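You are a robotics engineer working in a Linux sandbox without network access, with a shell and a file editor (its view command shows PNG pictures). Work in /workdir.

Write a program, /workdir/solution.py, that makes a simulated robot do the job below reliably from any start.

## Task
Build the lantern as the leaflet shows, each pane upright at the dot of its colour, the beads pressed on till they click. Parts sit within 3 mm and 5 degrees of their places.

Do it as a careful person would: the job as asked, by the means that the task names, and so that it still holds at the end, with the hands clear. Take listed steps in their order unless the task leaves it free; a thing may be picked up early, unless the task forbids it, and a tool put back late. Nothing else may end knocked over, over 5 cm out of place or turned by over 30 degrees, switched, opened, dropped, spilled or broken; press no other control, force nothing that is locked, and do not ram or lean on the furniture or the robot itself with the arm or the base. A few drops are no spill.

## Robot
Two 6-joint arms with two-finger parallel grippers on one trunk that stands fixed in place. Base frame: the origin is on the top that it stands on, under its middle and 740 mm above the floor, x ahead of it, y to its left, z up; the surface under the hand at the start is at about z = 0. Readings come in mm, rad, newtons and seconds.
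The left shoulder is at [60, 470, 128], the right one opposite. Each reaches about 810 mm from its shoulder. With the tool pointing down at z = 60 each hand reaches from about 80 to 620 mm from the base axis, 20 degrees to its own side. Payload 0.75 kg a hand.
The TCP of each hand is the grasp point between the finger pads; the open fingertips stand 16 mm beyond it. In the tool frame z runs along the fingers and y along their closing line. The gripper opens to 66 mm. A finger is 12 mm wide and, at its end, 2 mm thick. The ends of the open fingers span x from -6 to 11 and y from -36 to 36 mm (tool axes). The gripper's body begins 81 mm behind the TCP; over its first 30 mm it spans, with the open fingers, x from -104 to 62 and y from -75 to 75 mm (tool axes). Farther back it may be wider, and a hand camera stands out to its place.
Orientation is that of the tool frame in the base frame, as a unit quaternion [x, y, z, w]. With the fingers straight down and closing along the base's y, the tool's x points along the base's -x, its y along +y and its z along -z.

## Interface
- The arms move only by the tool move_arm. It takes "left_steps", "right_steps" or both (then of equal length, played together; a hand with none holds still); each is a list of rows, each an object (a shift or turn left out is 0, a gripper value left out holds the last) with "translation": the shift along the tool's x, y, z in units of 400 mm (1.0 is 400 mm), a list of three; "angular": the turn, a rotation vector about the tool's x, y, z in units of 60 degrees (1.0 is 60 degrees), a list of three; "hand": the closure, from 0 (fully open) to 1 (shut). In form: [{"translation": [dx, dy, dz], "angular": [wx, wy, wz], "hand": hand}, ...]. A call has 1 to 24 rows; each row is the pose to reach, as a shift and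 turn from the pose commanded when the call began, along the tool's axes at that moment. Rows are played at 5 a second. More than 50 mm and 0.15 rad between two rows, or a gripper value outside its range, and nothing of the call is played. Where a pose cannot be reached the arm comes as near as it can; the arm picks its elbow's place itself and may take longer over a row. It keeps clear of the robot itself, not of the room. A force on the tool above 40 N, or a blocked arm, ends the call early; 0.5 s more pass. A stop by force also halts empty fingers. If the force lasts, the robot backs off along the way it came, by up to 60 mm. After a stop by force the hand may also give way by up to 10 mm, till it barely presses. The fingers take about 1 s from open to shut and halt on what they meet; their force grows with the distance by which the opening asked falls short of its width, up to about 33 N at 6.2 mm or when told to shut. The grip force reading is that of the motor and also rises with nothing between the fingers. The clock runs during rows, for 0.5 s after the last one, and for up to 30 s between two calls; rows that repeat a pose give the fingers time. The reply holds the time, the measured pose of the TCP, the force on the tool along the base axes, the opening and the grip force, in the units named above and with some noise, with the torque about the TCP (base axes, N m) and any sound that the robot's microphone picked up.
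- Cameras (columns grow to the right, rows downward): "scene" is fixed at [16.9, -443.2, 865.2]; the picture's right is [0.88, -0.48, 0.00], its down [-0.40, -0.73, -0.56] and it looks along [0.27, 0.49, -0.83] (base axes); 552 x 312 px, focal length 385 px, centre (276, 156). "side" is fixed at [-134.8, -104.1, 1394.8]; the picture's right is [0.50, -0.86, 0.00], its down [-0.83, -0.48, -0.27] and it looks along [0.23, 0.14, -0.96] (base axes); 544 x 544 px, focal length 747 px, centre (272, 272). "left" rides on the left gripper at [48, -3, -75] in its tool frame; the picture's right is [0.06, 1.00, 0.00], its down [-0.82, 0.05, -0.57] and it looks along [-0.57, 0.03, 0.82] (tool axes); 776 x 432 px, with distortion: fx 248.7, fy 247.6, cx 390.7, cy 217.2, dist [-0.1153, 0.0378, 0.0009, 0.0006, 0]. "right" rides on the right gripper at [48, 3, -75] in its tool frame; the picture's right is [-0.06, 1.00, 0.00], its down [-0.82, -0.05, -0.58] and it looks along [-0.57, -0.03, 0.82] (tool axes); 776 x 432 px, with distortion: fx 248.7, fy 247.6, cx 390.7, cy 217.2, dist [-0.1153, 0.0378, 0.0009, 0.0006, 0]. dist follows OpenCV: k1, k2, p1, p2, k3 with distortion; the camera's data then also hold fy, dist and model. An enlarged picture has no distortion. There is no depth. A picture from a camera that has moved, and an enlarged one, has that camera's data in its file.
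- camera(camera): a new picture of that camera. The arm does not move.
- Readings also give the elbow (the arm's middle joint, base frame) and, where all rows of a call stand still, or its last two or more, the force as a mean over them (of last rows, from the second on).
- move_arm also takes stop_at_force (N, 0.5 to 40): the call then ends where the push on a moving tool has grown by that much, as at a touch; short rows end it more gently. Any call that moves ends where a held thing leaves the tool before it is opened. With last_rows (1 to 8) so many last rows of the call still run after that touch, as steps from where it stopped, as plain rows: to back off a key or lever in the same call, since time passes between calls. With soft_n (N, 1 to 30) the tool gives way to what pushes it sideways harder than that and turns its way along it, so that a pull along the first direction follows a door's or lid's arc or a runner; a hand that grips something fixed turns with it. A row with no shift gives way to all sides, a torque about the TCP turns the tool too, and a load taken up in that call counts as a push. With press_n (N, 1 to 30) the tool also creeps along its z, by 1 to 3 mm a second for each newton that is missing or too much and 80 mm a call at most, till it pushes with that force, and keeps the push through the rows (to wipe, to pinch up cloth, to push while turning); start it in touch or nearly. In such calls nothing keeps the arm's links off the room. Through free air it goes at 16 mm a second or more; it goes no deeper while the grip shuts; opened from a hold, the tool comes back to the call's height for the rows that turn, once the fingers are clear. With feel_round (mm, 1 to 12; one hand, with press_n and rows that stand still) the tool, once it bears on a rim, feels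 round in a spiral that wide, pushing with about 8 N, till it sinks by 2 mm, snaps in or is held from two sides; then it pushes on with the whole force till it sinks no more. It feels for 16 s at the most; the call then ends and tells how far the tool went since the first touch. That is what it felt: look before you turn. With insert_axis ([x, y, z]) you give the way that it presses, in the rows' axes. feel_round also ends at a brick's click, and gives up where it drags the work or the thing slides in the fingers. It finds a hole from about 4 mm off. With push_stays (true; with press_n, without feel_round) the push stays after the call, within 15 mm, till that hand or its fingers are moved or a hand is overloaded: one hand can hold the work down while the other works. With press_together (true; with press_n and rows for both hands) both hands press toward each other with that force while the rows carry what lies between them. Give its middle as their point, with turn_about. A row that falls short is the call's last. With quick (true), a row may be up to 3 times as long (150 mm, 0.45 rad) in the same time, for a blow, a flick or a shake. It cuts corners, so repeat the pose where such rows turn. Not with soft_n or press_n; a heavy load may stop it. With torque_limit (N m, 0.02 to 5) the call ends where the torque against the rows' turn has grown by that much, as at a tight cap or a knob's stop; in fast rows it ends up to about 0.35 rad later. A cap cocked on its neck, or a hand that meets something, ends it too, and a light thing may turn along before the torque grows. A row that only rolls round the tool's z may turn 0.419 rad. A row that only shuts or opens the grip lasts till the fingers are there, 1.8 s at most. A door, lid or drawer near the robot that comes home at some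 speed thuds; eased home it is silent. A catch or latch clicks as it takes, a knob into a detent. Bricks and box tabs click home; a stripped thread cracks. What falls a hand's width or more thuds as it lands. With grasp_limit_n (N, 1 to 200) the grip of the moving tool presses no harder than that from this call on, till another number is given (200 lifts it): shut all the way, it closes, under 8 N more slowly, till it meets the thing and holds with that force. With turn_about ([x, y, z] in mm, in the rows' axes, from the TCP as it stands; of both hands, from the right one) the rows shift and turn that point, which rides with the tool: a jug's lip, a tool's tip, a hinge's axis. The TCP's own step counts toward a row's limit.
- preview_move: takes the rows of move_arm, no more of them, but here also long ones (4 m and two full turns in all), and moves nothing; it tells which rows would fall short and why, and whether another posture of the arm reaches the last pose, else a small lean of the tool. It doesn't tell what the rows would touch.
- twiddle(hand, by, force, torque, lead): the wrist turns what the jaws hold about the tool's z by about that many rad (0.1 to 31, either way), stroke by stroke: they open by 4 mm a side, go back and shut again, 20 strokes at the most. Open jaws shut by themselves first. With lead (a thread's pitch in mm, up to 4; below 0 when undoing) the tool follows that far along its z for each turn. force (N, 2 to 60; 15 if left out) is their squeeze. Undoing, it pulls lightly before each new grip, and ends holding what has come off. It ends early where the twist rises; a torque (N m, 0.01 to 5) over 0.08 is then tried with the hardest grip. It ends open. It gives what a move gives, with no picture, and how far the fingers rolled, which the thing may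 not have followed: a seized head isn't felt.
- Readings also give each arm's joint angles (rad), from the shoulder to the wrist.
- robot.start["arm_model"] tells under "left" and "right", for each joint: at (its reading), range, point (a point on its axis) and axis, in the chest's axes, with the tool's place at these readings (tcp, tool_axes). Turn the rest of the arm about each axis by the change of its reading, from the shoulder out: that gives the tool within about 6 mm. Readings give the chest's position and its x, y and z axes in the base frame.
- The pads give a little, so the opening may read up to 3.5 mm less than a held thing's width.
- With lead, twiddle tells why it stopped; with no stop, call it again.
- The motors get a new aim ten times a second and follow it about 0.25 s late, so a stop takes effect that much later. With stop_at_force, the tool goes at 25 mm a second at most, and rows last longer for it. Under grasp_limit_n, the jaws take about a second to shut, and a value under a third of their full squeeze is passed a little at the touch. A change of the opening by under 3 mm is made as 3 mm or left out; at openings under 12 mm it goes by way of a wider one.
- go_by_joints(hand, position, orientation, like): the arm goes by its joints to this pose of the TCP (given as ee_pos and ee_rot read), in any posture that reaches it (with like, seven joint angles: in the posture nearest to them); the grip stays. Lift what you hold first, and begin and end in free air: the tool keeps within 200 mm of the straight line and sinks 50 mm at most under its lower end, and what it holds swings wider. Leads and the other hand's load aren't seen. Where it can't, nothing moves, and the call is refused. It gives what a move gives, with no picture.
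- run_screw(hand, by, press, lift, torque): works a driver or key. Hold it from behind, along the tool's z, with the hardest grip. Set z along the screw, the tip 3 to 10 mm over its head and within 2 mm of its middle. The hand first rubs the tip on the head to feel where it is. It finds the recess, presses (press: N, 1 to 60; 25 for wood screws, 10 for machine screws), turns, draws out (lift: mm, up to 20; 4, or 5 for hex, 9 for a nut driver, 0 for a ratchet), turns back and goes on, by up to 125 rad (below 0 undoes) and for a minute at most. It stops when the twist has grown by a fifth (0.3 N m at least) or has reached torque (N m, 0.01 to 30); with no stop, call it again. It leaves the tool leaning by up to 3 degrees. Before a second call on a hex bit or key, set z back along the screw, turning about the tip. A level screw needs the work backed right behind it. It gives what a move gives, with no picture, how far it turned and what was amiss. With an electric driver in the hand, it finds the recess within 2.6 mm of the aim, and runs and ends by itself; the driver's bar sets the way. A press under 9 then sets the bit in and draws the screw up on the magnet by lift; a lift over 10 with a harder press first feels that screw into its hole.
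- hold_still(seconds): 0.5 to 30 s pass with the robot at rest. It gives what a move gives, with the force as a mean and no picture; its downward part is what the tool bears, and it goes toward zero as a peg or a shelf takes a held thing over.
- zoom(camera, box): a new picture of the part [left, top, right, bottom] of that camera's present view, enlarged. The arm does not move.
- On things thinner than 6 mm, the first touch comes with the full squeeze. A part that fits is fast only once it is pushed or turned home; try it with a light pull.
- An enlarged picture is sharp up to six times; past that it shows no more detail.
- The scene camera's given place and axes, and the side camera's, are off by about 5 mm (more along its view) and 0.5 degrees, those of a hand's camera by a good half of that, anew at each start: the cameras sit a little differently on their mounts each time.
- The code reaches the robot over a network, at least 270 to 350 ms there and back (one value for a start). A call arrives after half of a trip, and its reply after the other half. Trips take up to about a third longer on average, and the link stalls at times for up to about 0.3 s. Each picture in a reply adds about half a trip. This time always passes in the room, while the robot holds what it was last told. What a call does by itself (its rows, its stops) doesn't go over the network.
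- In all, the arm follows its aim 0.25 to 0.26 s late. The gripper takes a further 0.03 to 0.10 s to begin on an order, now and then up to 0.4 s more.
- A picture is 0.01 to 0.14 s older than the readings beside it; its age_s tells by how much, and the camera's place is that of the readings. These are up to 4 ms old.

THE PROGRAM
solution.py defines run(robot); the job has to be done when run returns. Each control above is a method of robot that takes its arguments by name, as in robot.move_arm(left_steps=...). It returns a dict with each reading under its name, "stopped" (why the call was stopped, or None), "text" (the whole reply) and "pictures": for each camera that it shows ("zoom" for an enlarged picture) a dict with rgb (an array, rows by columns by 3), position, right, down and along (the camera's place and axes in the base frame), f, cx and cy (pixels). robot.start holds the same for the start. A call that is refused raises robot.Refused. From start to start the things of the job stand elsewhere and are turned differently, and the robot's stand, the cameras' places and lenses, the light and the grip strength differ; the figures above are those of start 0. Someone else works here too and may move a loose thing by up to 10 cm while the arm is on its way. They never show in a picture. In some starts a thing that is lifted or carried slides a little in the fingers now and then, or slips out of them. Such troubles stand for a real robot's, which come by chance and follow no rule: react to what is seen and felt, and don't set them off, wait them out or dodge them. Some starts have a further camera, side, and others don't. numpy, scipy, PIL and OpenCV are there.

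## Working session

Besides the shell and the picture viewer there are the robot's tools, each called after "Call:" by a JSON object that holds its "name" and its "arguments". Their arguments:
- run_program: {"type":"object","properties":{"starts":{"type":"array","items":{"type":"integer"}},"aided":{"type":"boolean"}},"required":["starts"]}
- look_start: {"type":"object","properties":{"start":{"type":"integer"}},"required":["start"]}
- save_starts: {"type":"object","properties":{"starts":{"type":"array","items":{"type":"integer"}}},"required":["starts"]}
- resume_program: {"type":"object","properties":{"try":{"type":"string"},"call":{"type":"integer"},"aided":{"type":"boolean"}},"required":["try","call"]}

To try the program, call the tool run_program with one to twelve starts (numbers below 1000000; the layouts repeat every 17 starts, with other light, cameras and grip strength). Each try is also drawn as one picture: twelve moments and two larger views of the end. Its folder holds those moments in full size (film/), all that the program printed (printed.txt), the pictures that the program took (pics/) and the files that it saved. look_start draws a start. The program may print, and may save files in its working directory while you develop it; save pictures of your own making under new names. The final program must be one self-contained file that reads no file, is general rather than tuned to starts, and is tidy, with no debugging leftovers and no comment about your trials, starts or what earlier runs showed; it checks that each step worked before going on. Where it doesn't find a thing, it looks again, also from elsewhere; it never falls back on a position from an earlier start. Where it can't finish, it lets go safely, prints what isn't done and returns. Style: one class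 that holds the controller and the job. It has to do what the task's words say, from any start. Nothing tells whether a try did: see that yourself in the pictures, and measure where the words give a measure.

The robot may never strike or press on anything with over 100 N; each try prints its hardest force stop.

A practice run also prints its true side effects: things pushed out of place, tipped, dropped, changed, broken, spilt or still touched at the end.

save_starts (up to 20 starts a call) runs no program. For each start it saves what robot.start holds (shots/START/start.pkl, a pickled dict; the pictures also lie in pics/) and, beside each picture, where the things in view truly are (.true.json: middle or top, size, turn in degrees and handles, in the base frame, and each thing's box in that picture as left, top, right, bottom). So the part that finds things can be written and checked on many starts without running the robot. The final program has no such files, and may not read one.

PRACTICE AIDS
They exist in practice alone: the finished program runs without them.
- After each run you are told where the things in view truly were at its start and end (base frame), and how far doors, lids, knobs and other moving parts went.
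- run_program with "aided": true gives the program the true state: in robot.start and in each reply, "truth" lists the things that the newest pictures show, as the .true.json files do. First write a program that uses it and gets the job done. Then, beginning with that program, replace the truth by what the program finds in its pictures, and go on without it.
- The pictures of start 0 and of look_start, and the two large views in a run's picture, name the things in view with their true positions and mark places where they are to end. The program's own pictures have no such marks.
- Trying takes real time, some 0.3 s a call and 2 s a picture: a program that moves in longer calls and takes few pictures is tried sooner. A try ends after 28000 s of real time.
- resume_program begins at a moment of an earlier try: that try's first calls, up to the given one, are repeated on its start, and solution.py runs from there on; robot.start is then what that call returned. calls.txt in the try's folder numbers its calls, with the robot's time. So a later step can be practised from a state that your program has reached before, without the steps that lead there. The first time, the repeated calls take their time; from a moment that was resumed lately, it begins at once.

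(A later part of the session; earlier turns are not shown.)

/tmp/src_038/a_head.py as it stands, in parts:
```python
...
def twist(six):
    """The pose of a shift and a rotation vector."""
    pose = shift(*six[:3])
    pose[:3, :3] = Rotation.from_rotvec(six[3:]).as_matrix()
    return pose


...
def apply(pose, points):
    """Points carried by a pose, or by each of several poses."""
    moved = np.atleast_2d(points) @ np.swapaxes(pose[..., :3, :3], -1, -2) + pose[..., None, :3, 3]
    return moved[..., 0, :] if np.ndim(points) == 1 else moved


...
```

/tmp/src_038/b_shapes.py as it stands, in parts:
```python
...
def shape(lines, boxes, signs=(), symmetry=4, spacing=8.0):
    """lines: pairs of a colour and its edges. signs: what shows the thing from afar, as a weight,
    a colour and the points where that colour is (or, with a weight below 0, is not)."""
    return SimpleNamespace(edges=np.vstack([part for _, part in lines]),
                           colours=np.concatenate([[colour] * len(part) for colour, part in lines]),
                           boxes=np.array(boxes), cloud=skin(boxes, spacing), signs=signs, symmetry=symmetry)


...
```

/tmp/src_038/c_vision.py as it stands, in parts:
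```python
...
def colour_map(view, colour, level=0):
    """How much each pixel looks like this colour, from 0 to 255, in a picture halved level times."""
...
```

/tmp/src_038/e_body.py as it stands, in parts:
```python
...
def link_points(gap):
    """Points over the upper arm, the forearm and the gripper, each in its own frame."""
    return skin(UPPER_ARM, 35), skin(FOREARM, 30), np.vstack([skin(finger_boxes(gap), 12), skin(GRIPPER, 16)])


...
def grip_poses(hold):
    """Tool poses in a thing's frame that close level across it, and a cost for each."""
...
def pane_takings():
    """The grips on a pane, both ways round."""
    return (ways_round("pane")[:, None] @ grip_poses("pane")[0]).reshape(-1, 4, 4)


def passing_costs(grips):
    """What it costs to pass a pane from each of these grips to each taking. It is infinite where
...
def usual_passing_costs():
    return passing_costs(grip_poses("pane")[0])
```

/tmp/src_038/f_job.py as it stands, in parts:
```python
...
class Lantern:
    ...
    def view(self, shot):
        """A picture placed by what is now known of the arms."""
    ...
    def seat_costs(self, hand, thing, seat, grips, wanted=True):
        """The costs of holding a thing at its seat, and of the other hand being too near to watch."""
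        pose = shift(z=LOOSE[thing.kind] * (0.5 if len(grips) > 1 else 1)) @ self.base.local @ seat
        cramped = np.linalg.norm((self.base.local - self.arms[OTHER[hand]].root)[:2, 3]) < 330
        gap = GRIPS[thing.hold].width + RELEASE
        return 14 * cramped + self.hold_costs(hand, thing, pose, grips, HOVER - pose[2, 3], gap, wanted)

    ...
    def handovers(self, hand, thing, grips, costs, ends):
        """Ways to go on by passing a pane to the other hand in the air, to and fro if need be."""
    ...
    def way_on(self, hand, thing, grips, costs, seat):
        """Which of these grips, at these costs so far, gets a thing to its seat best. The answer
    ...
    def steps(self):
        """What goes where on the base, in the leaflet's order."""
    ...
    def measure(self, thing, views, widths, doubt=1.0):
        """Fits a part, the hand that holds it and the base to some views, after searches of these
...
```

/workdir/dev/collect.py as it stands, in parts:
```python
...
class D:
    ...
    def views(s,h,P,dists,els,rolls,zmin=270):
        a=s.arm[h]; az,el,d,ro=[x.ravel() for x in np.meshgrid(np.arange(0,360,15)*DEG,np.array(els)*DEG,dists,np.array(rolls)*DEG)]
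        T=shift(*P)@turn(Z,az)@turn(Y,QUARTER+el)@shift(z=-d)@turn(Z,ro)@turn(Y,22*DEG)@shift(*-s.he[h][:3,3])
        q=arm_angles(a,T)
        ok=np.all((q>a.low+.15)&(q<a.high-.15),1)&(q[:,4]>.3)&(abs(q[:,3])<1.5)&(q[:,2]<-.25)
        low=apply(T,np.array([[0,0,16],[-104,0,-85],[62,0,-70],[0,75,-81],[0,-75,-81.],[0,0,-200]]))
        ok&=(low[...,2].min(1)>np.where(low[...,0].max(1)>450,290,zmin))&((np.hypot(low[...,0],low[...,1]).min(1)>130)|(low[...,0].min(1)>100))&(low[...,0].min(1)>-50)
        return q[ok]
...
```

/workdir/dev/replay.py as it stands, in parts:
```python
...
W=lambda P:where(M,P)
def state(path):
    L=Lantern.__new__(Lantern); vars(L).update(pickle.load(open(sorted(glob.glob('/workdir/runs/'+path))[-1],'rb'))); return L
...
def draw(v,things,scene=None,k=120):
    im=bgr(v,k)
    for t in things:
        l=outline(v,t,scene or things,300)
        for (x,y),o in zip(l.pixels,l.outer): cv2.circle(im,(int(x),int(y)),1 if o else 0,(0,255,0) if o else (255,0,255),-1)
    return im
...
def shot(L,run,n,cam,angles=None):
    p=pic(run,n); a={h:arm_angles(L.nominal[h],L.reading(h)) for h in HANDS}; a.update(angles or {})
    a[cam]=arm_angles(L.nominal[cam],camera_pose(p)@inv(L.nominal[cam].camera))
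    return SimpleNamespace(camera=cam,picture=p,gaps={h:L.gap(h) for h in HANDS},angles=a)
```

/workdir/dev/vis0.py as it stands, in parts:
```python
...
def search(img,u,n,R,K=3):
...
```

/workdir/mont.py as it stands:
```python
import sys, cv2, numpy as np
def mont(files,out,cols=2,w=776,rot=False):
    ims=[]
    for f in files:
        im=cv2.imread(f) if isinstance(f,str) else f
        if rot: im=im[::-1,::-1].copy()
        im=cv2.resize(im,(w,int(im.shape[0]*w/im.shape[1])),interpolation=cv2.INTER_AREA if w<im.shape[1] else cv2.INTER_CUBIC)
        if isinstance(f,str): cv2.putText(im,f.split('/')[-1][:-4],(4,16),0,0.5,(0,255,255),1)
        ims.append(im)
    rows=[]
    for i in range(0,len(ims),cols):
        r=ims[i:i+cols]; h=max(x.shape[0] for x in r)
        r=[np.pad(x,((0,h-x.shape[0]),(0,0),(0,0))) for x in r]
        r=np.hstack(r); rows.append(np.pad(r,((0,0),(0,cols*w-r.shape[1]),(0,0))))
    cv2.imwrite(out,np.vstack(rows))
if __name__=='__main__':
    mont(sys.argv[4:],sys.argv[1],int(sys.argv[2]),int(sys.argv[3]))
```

View /workdir/m1.png

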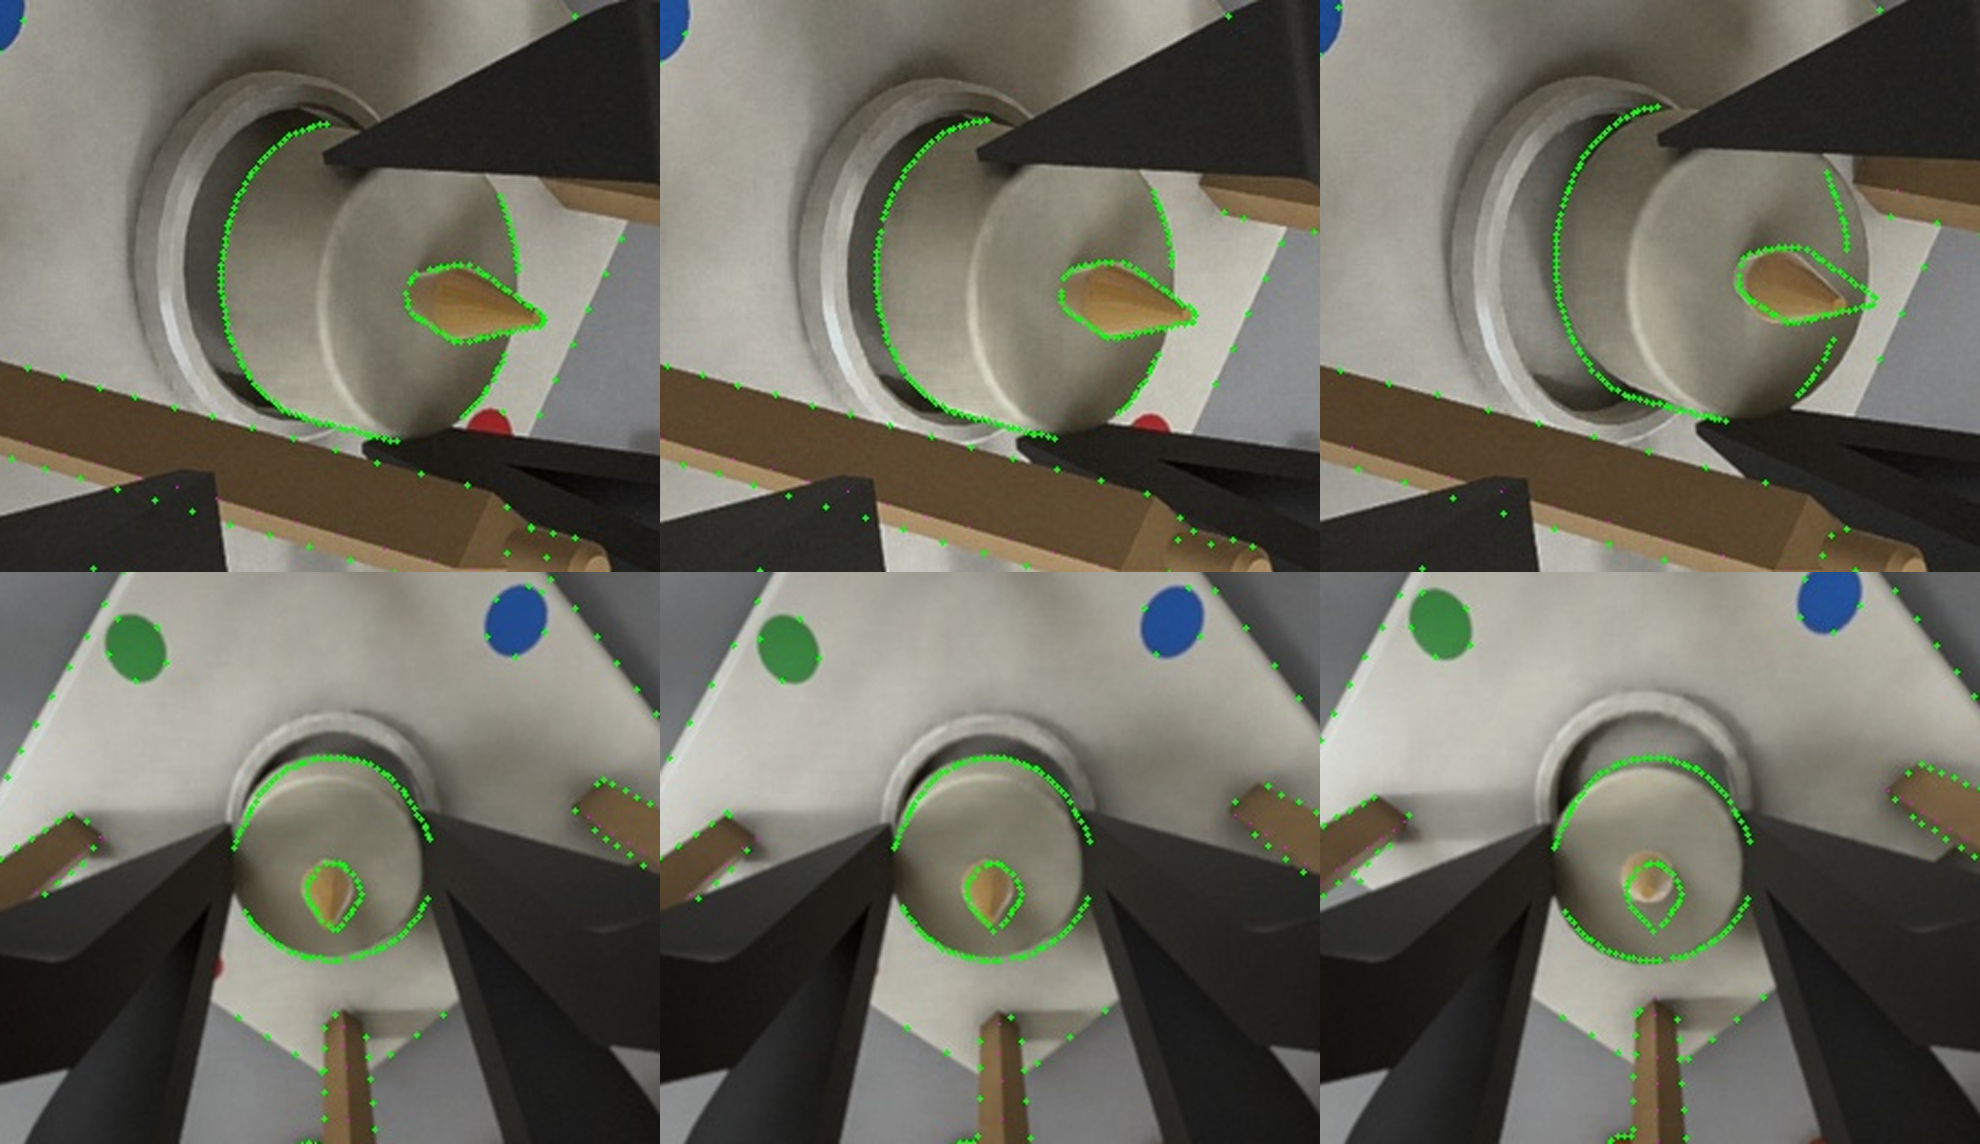

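```bash
cd /workdir && cat > dev/stat_enter.py <<'EOF'
import re,glob,sys,collections,numpy as np
ENTRY={"light":5,"post":104,"pane":90,"roof":14,"bead":8}
res=collections.defaultdict(list)
for f in sorted(sum([glob.glob(f'/workdir/runs/{p}*/log.txt') for p in sys.argv[1:]],[])):
    kind=None; att=[]; prev=''
    for l in open(f):
        m=re.search(r'CHECKPOINT took_(\w+)',l)
        if m: kind=m.group(1)
        if 'CHECKPOINT lined' in l: att=[]
        m=re.search(r'(poise|sink) \S+ (?:\d+ )?\((\S+) (\S+) (\S+)\|',l)
        if m:
            v=[float(x) for x in m.groups()[1:]]
            if m.group(1)=='poise':
                if prev!='poise': att.append(dict(s=[],n=0))
                att[-1]['p']=v; att[-1]['n']+=1
            elif att: att[-1]['s'].append(v)
        prev=m.group(1) if m else ''
        m=re.search(r'\] insert (True|False)',l)
        if m:
            for i,a in enumerate(att):
                if not a['s']: continue
                ok=m.group(1)=='True' and i==len(att)-1
                near=min(a['s'],key=lambda v:abs(v[2]-ENTRY[kind]))
                res[kind].append((i,ok,near[0],near[1],a['n'],f.split('/')[-2]))
for k,r in res.items():
    print(k,' '.join(f"#{i}:{sum(x[1] for x in r if x[0]==i)}/{sum(x[0]==i for x in r)}" for i in range(5)),'poises %.1f'%np.mean([x[4] for x in r]))
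    for ok in (True,False):
        a=np.array([x[2:4] for x in r if x[0]==0 and x[1]==ok]).reshape(-1,2)
        if len(a): print('   first',ok,len(a),'rms',np.sqrt((a**2).mean(0)).round(2), np.sort(np.hypot(*a.T)).round(1)[::max(1,len(a)//12)])
EOF
python3 dev/stat_enter.py 031 032 038; dev/lb 038_start64 'fit_pane' 'poise|CHECK|take_stock|find' 130 | head -90
```

```text
light #0:23/35 #1:3/12 #2:1/8 #3:1/6 #4:0/3 poises 3.2
   first True 23 rms [0.42 0.5 ] [0.1 0.2 0.3 0.3 0.3 0.3 0.3 0.3 0.4 0.5 0.5 0.5 0.6 0.7 0.7 0.8 0.8 0.8
 0.9 0.9 1.  1.  1.2]
   first False 12 rms [0.56 0.69] [0.4 0.5 0.6 0.6 0.6 0.7 0.9 1.  1.  1.2 1.2 1.3]
post #0:100/113 #1:8/12 #2:1/4 #3:3/3 #4:0/0 poises 3.6
   first True 100 rms [0.52 0.53] [0.1 0.2 0.3 0.4 0.4 0.5 0.6 0.7 0.8 0.9 0.9 1.  1.5]
   first False 13 rms [0.81 0.53] [0.1 0.4 0.5 0.5 0.5 0.6 0.6 0.8 0.9 1.1 1.2 1.4 2.1]
pane #0:83/105 #1:6/22 #2:6/16 #3:3/10 #4:4/7 poises 3.4
   first True 83 rms [0.56 0.56] [0.1 0.2 0.3 0.3 0.4 0.5 0.5 0.6 0.6 0.7 0.8 1.  1.1 1.6]
   first False 22 rms [0.77 0.82] [0.2 0.4 0.4 0.4 0.4 0.5 0.5 0.6 0.6 0.7 0.7 0.9 0.9 1.  1.  1.1 1.3 1.4
 1.6 1.7 1.8 2.8]
roof #0:23/25 #1:2/2 #2:0/0 #3:0/0 #4:0/0 poises 3.7
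   first True 23 rms [0.6  0.52] [0.1 0.1 0.2 0.3 0.4 0.4 0.4 0.5 0.5 0.5 0.5 0.6 0.6 0.6 0.8 0.8 0.8 0.9
 1.1 1.1 1.2 1.3 1.8]
   first False 2 rms [0.5  0.29] [0.1 0.8]
bead #0:77/100 #1:11/23 #2:4/12 #3:6/8 #4:2/2 poises 3.0
   first True 77 rms [0.52 0.57] [0.1 0.2 0.3 0.5 0.5 0.6 0.6 0.7 0.7 0.8 0.9 1.1 1.3]
   first False 23 rms [0.49 0.69] [0.2 0.3 0.3 0.4 0.4 0.4 0.5 0.5 0.5 0.5 0.7 0.7 0.7 0.7 0.7 0.9 0.9 0.9
 1.1 1.1 1.2 1.7 1.7]
346 choose pane right at (340.9 -136.5 7.4|0 -1.8 -177.9) tilt 20
351 locate block True gain 0.69 bl64/276 (341.7 -160.8 0.7|0 0 91.9)
351 locate pane True gain 0.92 (24.8 0.1 6.0|1.1 1.1 90.0)
357 close_on gap 1.8 force 32.8 (-9.9 0 86.1|177.2 0 30.8)
366 locate pane True gain 0.52 (-8.0 1.3 85.8|-177.3 0.4 -30.5)
369 locate pane True gain 0.89 (-8.6 1.8 85.8|-177.1 -0.5 -30.1)
373 close_on gap 1.8 force 33.0 (-35.6 0 52.7|0.1 119.7 -0.4)
383 locate pane True gain 0.66 (-37.2 0.2 53.2|-0.2 120.5 0.2)
387 locate pane True gain 0.92 (-36.7 -0.2 51.8|-0.2 120.2 0.3)
391 close_on gap 1.8 force 33.1 (37.9 0 76.9|0.1 -139.9 -0.1)
401 locate pane True gain 0.68 (38.4 -0.5 75.6|0.9 -139.8 -0.5)
405 locate pane True gain 0.74 (39.3 -0.5 76.0|3.0 -139.1 -0.9)
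409 close_on gap 2.0 force 33.0 (-34.8 0 50.2|-0.2 119.8 -0.1)
424 locate pane True gain 0.72 (-35.5 0 50.6|-0.2 118.7 0.2)
428 locate pane True gain 0.91 (-35.2 -0.5 49.0|-0.6 118.9 0)
435 close_on gap 1.8 force 33.0 (37.4 0 78.4|0.6 -140.2 -0.1)
446 locate pane True gain 0.68 (35.3 -0.3 78.6|0.9 -139.6 -0.6)
451 locate pane True gain 0.77 (36.3 -1.3 77.9|1.6 -139.4 -0.3)
458 close_on gap 2.0 force 33.1 (-33.8 0 52.7|-0.3 120.0 -0.1)
469 locate pane True gain 0.66 (-34.7 0.4 55.6|-0.2 119.6 0)
473 locate pane True gain 0.91 (-34.3 -0.4 54.0|-0.8 119.5 -0.1)
478 close_on gap 1.8 force 32.9 (37.2 0 77.8|0.4 -140.2 0)
489 locate pane True gain 0.67 (38.4 -0.6 76.0|2.0 -138.3 -0.9)
494 locate pane True gain 0.79 (39.6 -0.6 76.7|2.5 -138.3 -0.8)
501 close_on gap 2.0 force 33.3 (-34.0 0 51.6|-0.3 120.0 -0.2)
513 locate pane True gain 0.65 (-35.1 0.1 50.4|0 118.0 0.1)
517 locate pane True gain 0.91 (-34.7 0 48.7|0.1 117.7 0.3)
521 close_on gap 1.8 force 32.9 (36.8 0 76.6|0.5 -140.2 -0.1)
531 locate pane True gain 0.69 (36.9 -0.6 75.3|0.9 -139.8 -0.5)
535 locate pane True gain 0.85 (38.2 -1.5 75.9|1.0 -139.7 -0.2)
542 close_on gap 1.8 force 32.7 (-35.2 0 49.7|0 119.8 0.4)
554 locate pane True gain 0.66 (-36.4 0.1 49.0|0 119.4 0.2)
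558 locate pane True gain 0.90 (-36.6 -0.3 47.4|-0.2 119.6 0.3)
566 close_on gap 1.8 force 32.9 (37.6 0 77.2|0.3 -139.8 -0.5)
577 locate pane True gain 0.69 (39.1 -0.5 75.3|0.9 -139.8 -0.5)
583 locate pane True gain 0.77 (39.2 -1.1 75.4|1.5 -139.7 -0.3)
587 close_on gap 2.0 force 32.9 (-33.7 0 51.8|-0.2 120.1 0.3)
599 locate pane True gain 0.66 (-34.8 0.1 52.2|0.1 119.9 0.1)
603 locate pane True gain 0.90 (-34.6 0.1 50.6|0.1 120.0 0.4)
612 close_on gap 1.8 force 33.0 (36.2 0 77.7|-0.3 -140.1 -0.2)
622 locate pane True gain 0.73 (36.1 -0.4 76.2|0.7 -140.1 -0.5)
628 locate pane True gain 0.80 (37.0 -1.0 76.5|1.4 -140.6 -0.3)
632 close_on gap 2.0 force 33.0 (-33.6 0 51.7|-0.2 120.1 0)
644 locate pane True gain 0.64 (-34.0 0 51.8|-0.1 120.6 0.2)
648 locate pane True gain 0.91 (-33.6 -0.1 50.5|-0.1 120.2 0.3)
654 close_on gap 1.8 force 32.9 (37.7 0 77.7|0.1 -140.0 0)
664 locate pane True gain 0.52 (39.0 -1.5 76.8|-0.2 -139.9 0.4)
669 locate pane True gain 0.70 (40.0 -1.5 77.7|1.1 -140.3 -0.3)
675 close_on gap 1.8 force 32.8 (-34.1 0 51.4|-0.4 120.1 -0.1)
687 locate pane True gain 0.62 (-33.5 0 49.9|-0.1 121.0 0.1)
691 locate pane True gain 0.90 (-32.5 -0.5 48.2|-0.1 120.9 0.4)
697 close_on gap 1.8 force 33.0 (37.6 0 76.8|-0.1 -140.1 -0.2)
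699 RAISE in do RuntimeError("the pane doesn't go into its place")
```

```bash
cd /workdir && ls runs/038_start64 | grep ck_ | tail -8; dev/lb 038_start64 'fit_post' 'poise|sink|take_stock|find' 130 | awk '/choose pane/{f=1} f' | head -24; cat > dev/t64.py <<'EOF'
from replay import *
L=state('038_start64/ck_*_took_pane*')
p=next(t for t in L.scene if t.parent in HANDS)
step=[s for s in L.steps() if s.colour==p.colour][0]
print(p.colour,W(L.base.local@step.seat))
grips,extras=grip_poses('pane')
names=[(x,z,l) for x,z in GRIPS['pane'].places for l in range(-80,81,10)]
for h in HANDS:
    e=L.seat_costs(h,p,step.seat,grips)
    print('seat',h,[(int(w),names[g],round(float(e[w,g]),1)) for w,g in zip(*np.nonzero(np.isfinite(e)))])
for six in ((37.9,0,76.9,0.1,-139.9,-0.1),(36.2,0,77.7,-0.3,-140.1,-0.2)):
    local=twist(np.r_[six[:3],np.radians(six[3:])]); p.parent='right'; p.local=local
    print(W(inv(local)),L.seat_costs('right',p,step.seat,inv(local)[None]).T)
    print([names[g] for g in np.argsort(np.abs(pane_takings()-inv(local)).sum(axis=(1,2)))[:1]%len(names)])
    way=L.way_on('right',p,inv(local)[None],np.zeros(1),step.seat); print(way.cost)
EOF
cd dev && python3 t64.py
```

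```text
ck_0568_handed.pkl
ck_0589_handed.pkl
ck_0614_handed.pkl
ck_0634_handed.pkl
ck_0656_handed.pkl
ck_0677_handed.pkl
ck_0699_handed.pkl
ck_0704_set.pkl
302 choose pane right at (344.3 -237.3 6.0|0 1.3 -178.1) tilt 20
307 locate block True gain 0.69 bl89/244 (341.6 -161.7 1.4|0 0 92.1)
307 locate pane True gain 0.84 (-75.7 -0.6 6.0|-1.0 -1.0 90.0)
311 close_on gap 1.8 force 33.0 (-29.1 0 78.2|176.8 0.2 32.2)
312 CHECKPOINT took_pane real 782 cpu 40
320 measure True part (1.7 1.5 1.1|0.2 0.5 -0.7) base (0.1 -0.1 0|0 0 0) wr [0. 0.1 -0.1] S87
320 CHECKPOINT lined real 810 cpu 41
323 measure True part (0.1 0 -0.1|0 0.1 0.1) base (0.1 0 0|0 0 0) wr [0.1 0.1 0.2] S89
330 measure True part (-0.1 0 0.1|0 0 0) base (0.1 0.1 0|0 0 0) wr [0. 0. -0.2] S88
330 enter True
344 insert True
346 measure True part (0 -0.4 -0.2|0 -0.1 -0.5) base (0.3 -0.2 0|0 0 0.1) wr S86
346 check [-0.09 -0. -0.26] 0.1 False
346 check True
346 CHECKPOINT fit_pane real 887 cpu 44
346 choose pane right at (340.9 -136.5 7.4|0 -1.8 -177.9) tilt 20
351 locate block True gain 0.69 bl64/276 (341.7 -160.8 0.7|0 0 91.9)
351 locate pane True gain 0.92 (24.8 0.1 6.0|1.1 1.1 90.0)
357 close_on gap 1.8 force 32.8 (-9.9 0 86.1|177.2 0 30.8)
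358 CHECKPOINT took_pane real 910 cpu 47
366 locate pane True gain 0.52 (-8.0 1.3 85.8|-177.3 0.4 -30.5)
369 locate pane True gain 0.89 (-8.6 1.8 85.8|-177.1 -0.5 -30.1)
373 close_on gap 1.8 force 33.0 (-35.6 0 52.7|0.1 119.7 -0.4)
375 CHECKPOINT handed real 951 cpu 48
blue (460.2 24.0 20.0|0.0 0.0 177.4)
seat left [(0, (0, 67, -30), 3.2), (0, (-16, 67, -50), 6.6), (0, (-16, 67, -40), 3.1), (1, (16, 67, 40), 4.7), (1, (16, 67, 50), 7.1)]
seat right []
(-20.5 -0.1 83.2|-0.1 139.9 0.1) [[inf inf]]
[(-16, 67, 40)]
47.34301399069777
(-22.1 -0.3 82.8|0.3 140.1 0.2) [[inf inf]]
[(-16, 67, 50)]
47.32710114219971
```

```bash
cd /workdir/dev && cat >> t64.py <<'EOF'
ends={h:extras+L.seat_costs(h,p,step.seat,grips).min(axis=0) for h in HANDS}
good=np.flatnonzero(np.isfinite(np.tile(ends['left'],2)))
U=usual_passing_costs(); body=link_points(24)[2]; tree=cKDTree(body)
for t in good:
    print('to left',t//len(names),names[t%len(names)],'from',[(names[g],round(float(U[g,t]),1)) for g in np.flatnonzero(np.isfinite(U[:,t]))])
g=inv(p.local)
for t in good:
    m=inv(g)@pane_takings()[t]; a=tree.query(apply(m,body))[0]; print(t,round(m[2,2],2),a.min().round(1),a[body[:,2]<-40].min().round(1))
print(passing_costs(g[None])[0,good])
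for w in itertools.islice(L.handovers('right',p,g[None],np.zeros(1),ends),6): print(w.cost,W(w.taking),W(w.spot))
EOF
python3 t64.py | tail -n +10
```

```text
to left 0 (0, 67, -30) from [((-21, 42, 60), 7.3), ((-21, 42, 70), 7.2), ((-21, 42, 80), 7.1)]
to left 0 (-16, 67, -50) from []
to left 0 (-16, 67, -40) from []
to left 0 (16, 67, 40) from []
to left 0 (16, 67, 50) from []
to left 1 (0, 67, -30) from [((21, 42, -80), 7.1), ((21, 42, -70), 7.2), ((21, 42, -60), 7.3)]
to left 1 (-16, 67, -50) from []
to left 1 (-16, 67, -40) from []
to left 1 (16, 67, 40) from []
to left 1 (16, 67, 50) from []
5 0.34 3.0 12.5
20 0.0 0.5 32.1
21 0.18 0.5 15.6
46 1.0 0.5 0.6
47 0.98 0.6 0.6
90 0.99 0.7 0.7
105 0.98 0.6 0.6
106 1.0 0.5 0.6
131 0.18 0.5 1.7
132 0.0 0.5 9.5
[inf inf inf inf inf inf inf inf inf inf]
47.98107107284542 (26.1 0.0 58.4|-0.0 -140.0 -0.0) (180.0 120.0 220.0|0.0 0.0 80.0)
47.96034645506177 (25.0 0.0 59.1|-0.0 -150.0 -0.0) (180.0 120.0 220.0|0.0 0.0 80.0)
47.330443258045456 (27.1 0.0 57.3|-0.0 -130.0 -0.0) (180.0 0.0 220.0|14.0 -16.6 79.1)
47.32710114219971 (27.9 0.0 55.6|-0.0 -120.0 -0.0) (180.0 0.0 220.0|14.0 -16.6 79.1)
49.27368047570591 (21.1 0.0 83.4|-0.0 -140.0 -0.0) (180.0 0.0 220.0|0.0 0.0 80.0)
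48.86077386915323 (22.1 0.0 82.3|-0.0 -130.0 -0.0) (180.0 0.0 220.0|14.0 -16.6 79.1)
```

```bash
cd /workdir && dev/lg 038_start60 . 200 | awk '/fit_roof/{f=1} f' | grep -v "poise\|find\|take_stock\|follow" | sed -E 's/ (ro|pa|po|li|ba)[0-9]+\/[0-9]+//g; s/NOTE move_arm None//' | cut -c1-150 | awk '/fit_bead/{n++} {print n": "$0}' | grep -E "check|heard|insert|RAISE|fit_bead|press"
```

```text
: 541 RAISE in take RuntimeError("the bead isn't where it was")
: 610  ['heard: snap']
: 611  ['heard: pop']
: 613 insert True
: 615 check [-0.33 0.2 1.12] 0.6 True
: 615 check True
1: 615 CHECKPOINT fit_bead real 1726 cpu 80
1: 653  ['heard: snap']
1: 656 insert True
1: 658 check [-0.31 0.44 0.24] 0.5 True
1: 658 check True
2: 658 CHECKPOINT fit_bead real 1890 cpu 87
2: 707  ['heard: snap']
2: 710 insert True
2: 712 check [-0.33 0.36 -0.22] 0.1 True
2: 712 check True
3: 712 CHECKPOINT fit_bead real 2085 cpu 94
3: 762  ['heard: snap']
3: 765 insert True
3: 767 check [-0.56 -0.25 -0.09] 0.4 True
3: 767 check True
4: 767 CHECKPOINT fit_bead real 2303 cpu 103
```

```bash
cd /workdir && dev/lg 038_start60 . 200 | awk '$1>=585 && $1<=616' | sed -E 's/ (ro|pa|po|li|ba)[0-9]+\/[0-9]+//g; s/NOTE move_arm None//' | cut -c1-150; grep -h -o "heard: [a-z ,]*" runs/0[23]*/log.txt | sort | uniq -c; grep -l "heard: .*pop" runs/0*/log.txt; echo; grep -h "check \[" runs/03[128]*/log.txt | grep True | awk '{gsub(/[\[\]]/," "); print $6}' | sort -n | tr '\n' ' '
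```

```text
585 sink 8.2 0 (-0.2 0.9 9.0|-0.2 0.1 0) F 0 -1 3
586 sink 5.0 0 (1.2 0 6.1|0 -0.1 -0.2) F 3 6 8
587 sink 2.1 0 (1.9 0.3 5.8|0.2 -0.3 -0.3) F 4 7 9
588 sink 4.3 5 (1.9 0.2 5.7|0.2 -0.3 -0.3) F 1 3 8
589 sink 4.2 10 (2.0 0.2 5.2|0.6 -0.3 -0.2) F 4 9 15
593 measure True part (0.1 0.1 0|0 0 0) base (0 -0.1 0|0 0 0) wr [0.1 -0. 0. ] S30 be30/91 [-3.3, 1.6, 0, 0.2]
594 poise 1.3 (-1.1 -0.7 11.2|-0.2 0.3 0.2) F 0 1 3
595 poise 1.1 (-1.1 -0.1 10.3|-0.2 0.1 0) F 1 3 4
596 poise 1.1 (-1.0 -0.4 9.4|0 0.2 0) F 2 3 4
597 poise 1.1 (0.5 1.0 11.4|0.2 -0.2 0.1) F 0 1 4
598 poise 0.9 (-0.5 -0.7 10.5|-0.1 0.1 0.1) F 2 2 3
599 sink 6.5 0 (-0.2 -0.9 6.7|-0.1 0 0.1) F -1 2 4
600 sink 2.7 0 (-0.3 -1.0 5.1|-0.1 0 0.1) F 2 4 7
601 sink 3.6 5 (-0.6 -0.7 4.6|0 0.1 0) F -2 -2 9
602 sink 3.1 10 (-1.8 0 -1.4|-0.2 0.9 0) F -3 -2 8
605 measure True part (-0.2 0 -0.1|0 0 0) base (0.1 0.1 0|0 0 -0.1) wr [0.1 0.1 0.2] S52 be52/75 [-3.0, 1.8, 0, 0.2]
605 enter True
606 sink -5.1 0 (-0.9 1.1 -1.5|0 0.3 0.1) F 1 4 11
607 sink -3.0 5 (-1.0 1.2 -1.6|0.1 0.3 0.1) F -2 -3 9
608 sink -3.1 10 (-1.2 1.1 -2.4|0 0.3 0.1) F -4 -6 10
609 sink -3.9 15 (-0.8 1.3 -4.1|0.1 0.1 0.1) F 1 2 18
610  ['heard: snap']
610 sink -5.6 20 (-0.7 1.5 -4.8|0.1 -0.1 0.1) F 0 4 25
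611  ['heard: pop']
613 insert True
615 measure True part (-1.6 -0.2 1.7|-0.2 0.6 0) base (0.2 0.2 0|0 0 0.1) wr S76 be76/130 [-2.6, 1.6, 0, 0]
615 check [-0.33 0.2 1.12] 0.6 True
615 check True
615 CHECKPOINT fit_bead real 1726 cpu 80
615 choose bead right at (108.4 -273.5 0|0 0 0) tilt 10
      1 heard: pop
    123 heard: snap
      3 heard: thud
runs/038_start60/log.txt

-0.7 -0.59 -0.52 -0.46 -0.45 -0.44 -0.4 -0.35 -0.34 -0.34 -0.33 -0.32 -0.31 -0.31 -0.3 -0.3 -0.3 -0.29 -0.28 -0.27 -0.27 -0.27 -0.26 -0.26 -0.25 -0.25 -0.25 -0.24 -0.24 -0.24 -0.23 -0.23 -0.23 -0.22 -0.22 -0.22 -0.21 -0.2 -0.19 -0.19 -0.19 -0.18 -0.18 -0.17 -0.16 -0.15 -0.13 -0.13 -0.13 -0.09 -0.08 -0.08 -0.08 -0.08 -0.07 -0.07 -0.07 -0.07 -0.07 -0.07 -0.07 -0.07 -0.05 -0.04 -0.04 -0.04 -0.03 -0.02 -0.02 -0.01 -0.01 -0.01 -0. -0. 0. 0. 0. 0. 0.01 0.01 0.01 0.02 0.03 0.05 0.06 0.07 0.1 0.1 0.1 0.12 0.13 0.15 0.16 0.16 0.18 0.2 0.21 0.24 0.27 1.12 
```

```bash
cd /workdir && dev/lg 038_start52 . 220 | awk '/fit_light/{f=1} /took_pane/{f=0} f' | grep -v "poise\|find\|take_stock\|sink\|try_out" | cut -c1-190 | awk '/measure False/||/RAISE/||/choose/||/follow/||/close_on/||/insert/' | head -44; dev/lg 038_start56 . 220 | grep -B3 "RAISE in line_up" | cut -c1-190
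```

```text
251 choose post right at (222.5 111.1 0|0 0 62.8) tilt 20
260 close_on gap 23.0 force 28.6 (-27.1 0 80.5|-177.2 -0.1 -31.3)
299 insert True
301 choose post right at (96.2 80.7 0|0 0 112.5) tilt 10
310 close_on gap 23.0 force 29.2 (-13.3 0 81.2|179.2 -0.7 15.8)
318 measure False part (0 0 0|0 0 0) base (0 0 0|0 0 0) wr [0. 0. 0.] S36 ba75/612 po93/231 po36/181 li84/84 [0]
318 measure False part (0 0 0|0 0 0) base (0 0 0|0 0 0) wr [0. 0. 0.] S32 ba74/614 po93/232 po32/214 li84/84 [0]
318 RAISE in line_up RuntimeError("the post or the base isn't where it should be")
336 follow_base (368.9 -46.9 0|0 0 75.9)
342 measure False part (0 0 0|0 0 0) base (0 0 0|0 0 0) wr [0. 0. 0.] S26 ba77/598 po91/219 po26/149 li86/81 [0]
342 measure False part (0 0 0|0 0 0) base (0 0 0|0 0 0) wr [0. 0. 0.] S18 ba77/597 po92/220 po18/165 li85/81 [0]
342 RAISE in line_up RuntimeError("the post or the base isn't where it should be")
360 follow_base (368.9 -46.3 0|0 0 75.9)
366 choose post right at (221.9 71.9 0|0 0 90.0) tilt 10
373 close_on gap 23.0 force 28.9 (-12.5 0 79.5|179.0 -0.4 15.4)
381 measure False part (0 0 0|0 0 0) base (0 0 0|0 0 0) wr [0. 0. 0.] S40 ba72/551 po92/267 po40/205 li81/87 [0]
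381 measure False part (0 0 0|0 0 0) base (0 0 0|0 0 0) wr [0. 0. 0.] S41 ba74/543 po92/267 po41/189 li82/87 [0]
381 RAISE in line_up RuntimeError("the post or the base isn't where it should be")
401 follow_base (369.2 -46.9 0|0 0 75.8)
407 measure False part (0 0 0|0 0 0) base (0 0 0|0 0 0) wr [0. 0. 0.] S43 ba74/584 po93/215 po43/153 li88/78 [0]
407 measure False part (0 0 0|0 0 0) base (0 0 0|0 0 0) wr [0. 0. 0.] S48 ba74/584 po94/216 po48/151 li88/78 [0]
407 RAISE in line_up RuntimeError("the post or the base isn't where it should be")
427 follow_base (368.9 -46.0 0|0 0 75.7)
432 choose post right at (220.0 69.6 0|0 0 90.0) tilt 10
440 close_on gap 23.0 force 28.8 (-15.6 0 79.4|179.2 -0.8 15.2)
473 insert True
475 choose post right at (156.2 -26.1 0|0 0 102.3) tilt 10
483 close_on gap 23.0 force 28.5 (-13.6 0 81.7|121.9 122.2 10.8)
519 insert True
521 choose post left at (327.6 223.7 0|0 0 85.6) tilt 30
530 close_on gap 23.0 force 29.2 (-37.0 0 73.9|0.1 150.1 0.4)
575 insert True
577 choose pane right at (330.0 -330.2 6.0|-0.5 -2.4 157.8) tilt 20
587 close_on gap 1.8 force 29.2 (-26.4 0 79.4|-177.0 0.7 -31.7)
192 insert False
200 measure False part (0 0 0|0 0 0) base (0 0 0|0 0 0) wr [0. 0. 0.] S24 ba77/714 po94/235 po24/263 li77/141 [0]
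200 measure False part (0 0 0|0 0 0) base (0 0 0|0 0 0) wr [0. 0. 0.] S30 ba78/716 po94/235 po30/256 li76/141 [0]
200 RAISE in line_up RuntimeError("the post or the base isn't where it should be")
```

```bash
cd /workdir && for r in 52 53; do dev/lg 038_start$r . 200 | grep -B4 -A12 "missed the bead" | grep -v "find [lbr][elo][aoo]\|find_panes\|CHECK\|take_stock"; done
```

```text
1030 choose bead left at (265.1 -125.7 0|0 0 0) tilt 20
1036 locate bead True gain 0.89 be76/63 (265.2 -124.5 -0.4|0 0 0)
1042 settle False left miss [0.71 -1.11 5.11] lead [1. 3. -1. 3. -3. -2.]
1044 RAISE in close_on RuntimeError('the fingers missed the bead')
1062 follow_base (369.3 -47.2 0|0 0 75.6)
1062 choose bead left at (264.8 -126.6 0|0 0 0) tilt 20
1067 locate bead True gain 0.90 be82/64 (264.9 -124.5 -0.3|0 0 0)
1074 close_on gap 16.6 force 29.3 (-5.4 0 20.2|-166.2 44.9 -29.3)
819 choose bead left at (284.6 -113.4 0|0 0 0) tilt 20
825 locate bead True gain 0.89 be95/64 (284.7 -112.6 -0.8|0 0 0)
831 settle False left miss [-0.13 0.76 -4.3 ] lead [5. 0. -6. -5. -7. 5.]
833 RAISE in close_on RuntimeError('the fingers missed the bead')
849 follow_base (340.3 185.4 0|0 0 3.4)
849 choose bead left at (284.5 -112.8 0|0 0 0) tilt 20
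852 locate bead True gain 0.88 be98/64 (284.6 -112.7 -0.2|0 0 0)
856 close_on gap 16.7 force 33.1 (-4.9 0 19.9|-116.4 116.5 -20.7)
```

```bash
cd /workdir && cat > dev/pick.py <<'EOF'
import sys,glob,re
# names of the overlay pictures of a run in order; the call number is only drawn, so count by kind
EOF
rm dev/pick.py; cd runs/038_start52 && ls v*.jpg | grep -n "post\|stock" | awk -F: '{print $2}' | sed 's/.jpg//' | tr '\n' ' ' | cut -c1-1500; echo; ls ../038_start56/v*.jpg | xargs -n1 basename | sed 's/.jpg//' | tr '\n' ' ' | cut -c1-1300
```

```text
v046_locate_post v047_measure_post v048_measure_post v049_measure_post v050_measure_post v051_measure_post v052_measure_post v053_measure_post v054_measure_post v055_measure_post v056_locate_post v057_measure_post v058_measure_post v059_measure_post v060_measure_post v061_measure_post v062_measure_post v063_stock v064_stock v065_stock v066_stock v067_stock v068_stock v069_stock v070_measure_post v071_measure_post v072_measure_post v073_measure_post v074_measure_post v075_measure_post v076_stock v077_stock v078_stock v079_stock v080_stock v081_stock v082_stock v083_locate_post v084_measure_post v085_measure_post v086_measure_post v087_measure_post v088_measure_post v089_measure_post v090_stock v091_stock v092_stock v093_stock v094_stock v095_stock v096_stock v097_measure_post v098_measure_post v099_measure_post v100_measure_post v101_measure_post v102_measure_post v103_stock v104_stock v105_stock v106_stock v107_stock v108_stock v109_stock v110_locate_post v111_measure_post v112_measure_post v113_measure_post v114_measure_post v115_measure_post v116_measure_post v117_measure_post v118_measure_post v119_measure_post v120_locate_post v121_measure_post v122_measure_post v123_measure_post v124_measure_post v125_measure_post v126_measure_post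 v127_measure_post v128_measure_post v129_measure_post v130_locate_post v131_measure_post v132_measure_post v133_measure_post v134_measure_post v135_measure_post v136_measure_post v137_measure_post v138_measure_post v139_measure_post v255_stock

v001_locate_light v002_stock v003_stock v004_stock v005_stock v006_stock v007_stock v008_stock v009_locate_light v010_measure_light v011_measure_light v012_measure_light v013_measure_light v014_measure_light v015_measure_light v016_measure_light v017_measure_light v018_measure_light v019_locate_post v020_measure_post v021_measure_post v022_measure_post v023_measure_post v024_measure_post v025_measure_post v026_measure_post v027_measure_post v028_measure_post v029_locate_post v030_measure_post v031_measure_post v032_measure_post v033_measure_post v034_measure_post v035_measure_post v036_measure_post v037_measure_post v038_measure_post v039_measure_post v040_measure_post v041_measure_post v042_measure_post v043_stock v044_stock v045_stock v046_stock v047_stock v048_stock v049_stock v050_locate_post v051_measure_post v052_measure_post v053_measure_post v054_measure_post v055_measure_post v056_measure_post v057_measure_post v058_measure_post v059_measure_post v060_measure_post v061_measure_post v062_locate_post v063_measure_post v064_measure_post v065_measure_post v066_measure_post v067_measure_post v068_measure_post v069_measure_post v070_measure_post v071_measure_post v072_locate_post v073_measure_post v074_measure_post v075_measure_post v076_measure_post v077_measure_post v078_mea
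```

```bash
cd /workdir/runs && python3 ../mont.py /workdir/m1.png 3 660 038_start52/v05[789]_*.jpg 038_start52/v08[456]_*.jpg 038_start56/v03[789]_*.jpg && echo ok
```

```text
ok
```

View /workdir/m1.png

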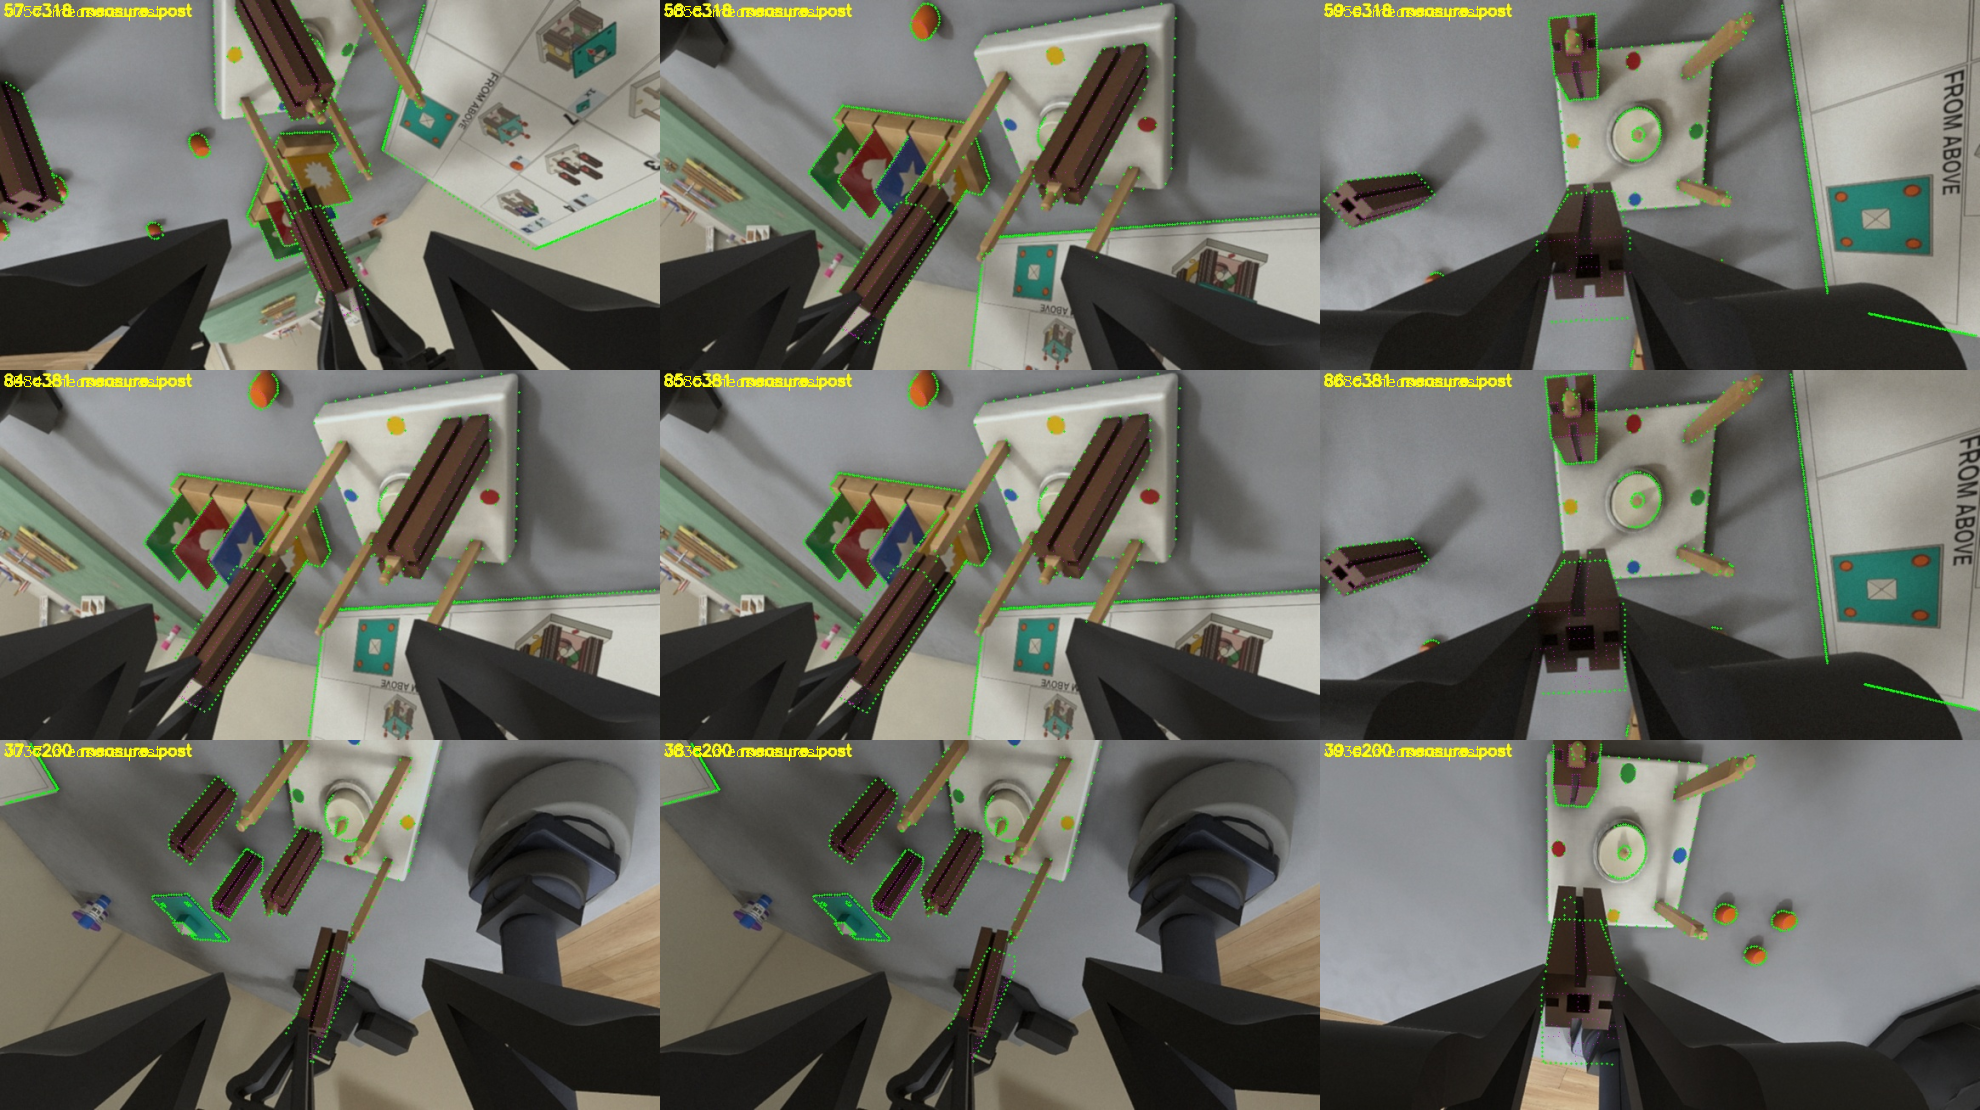

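```bash
cd /workdir && sed -n 312,320p runs/038_start52/calls.txt; cat > dev/slid.py <<'EOF'
from replay import *
CASES=[('038_start52',318),('038_start52',342),('038_start52',381),('038_start52',407),('038_start56',200),('038_start54',143)]
def case(run,n):
    L=state(f'{run}/ck_{n:04d}_trouble*')
    for t in L.scene: vars(t).setdefault('rest',np.eye(4))
    thing=next(t for t in L.scene if t.parent in HANDS); h=thing.parent
    z=[int(l.split()[0]) for l in open(f'/workdir/runs/{run}/calls.txt') if l.strip().endswith('zoom')]
    z=[i for i in z if i<=n][-3:]
    shots=[shot(L,run,z[0],OTHER[h]),shot(L,run,z[1],OTHER[h]),shot(L,run,z[2],h)]
    return L,thing,shots
if __name__=='__main__':
    ims=[]
    for run,n in CASES:
        L,thing,shots=case(run,n); views=[L.view(s) for s in shots]; before=thing.local
        M.LEAST=dict.fromkeys(M.LEAST,0)
        ok=L.measure(thing,views,(3,1,0.4)); print(run,n,ok,W(thing.local@inv(before)), W(inv(before)@thing.local))
        col=thing.shape.colours[0]
        ims.append(np.hstack([draw(v,[thing],L.scene,170) for v in views[1:]]+[cv2.cvtColor(colour_map(views[1],col),cv2.COLOR_GRAY2BGR)]))
    cv2.imwrite('/workdir/m1.png',cv2.resize(np.vstack(ims),None,fx=.75,fy=.75,interpolation=cv2.INTER_AREA))
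EOF
cd dev && python3 slid.py
```

```text
312 622.7 s move_arm
313 624.3 s move_arm
314 629.3 s move_arm
315 629.6 s zoom
316 633.0 s move_arm
317 633.4 s zoom
318 633.8 s zoom
319 636.9 s move_arm
320 640.7 s move_arm
038_start52 318 True (1.1 -0.4 2.4|-0.8 0.9 -0.2) (2.8 -0.8 -2.2|-0.8 -0.9 0.1)
038_start52 342 True (2.3 -0.6 1.3|-1.1 1.3 0.1) (4.3 -1.0 -0.8|-1.1 -1.3 -0.3)
038_start52 381 True (1.7 0.1 2.8|-0.3 2.2 -0.2) (5.2 -0.5 -2.3|-0.3 -2.2 0.1)
038_start52 407 True (1.8 0.2 2.2|-0.0 1.8 -0.1) (4.8 -0.3 -1.8|-0.1 -1.8 0.0)
038_start56 200 True (-0.7 -0.3 -0.9|-0.6 6.2 -0.3) (8.0 -0.6 1.1|-0.7 -6.2 0.4)
038_start54 143 True (-0.6 -1.4 1.7|0.5 -2.2 -0.5) (-1.9 0.7 -1.8|-0.7 2.1 0.5)
```

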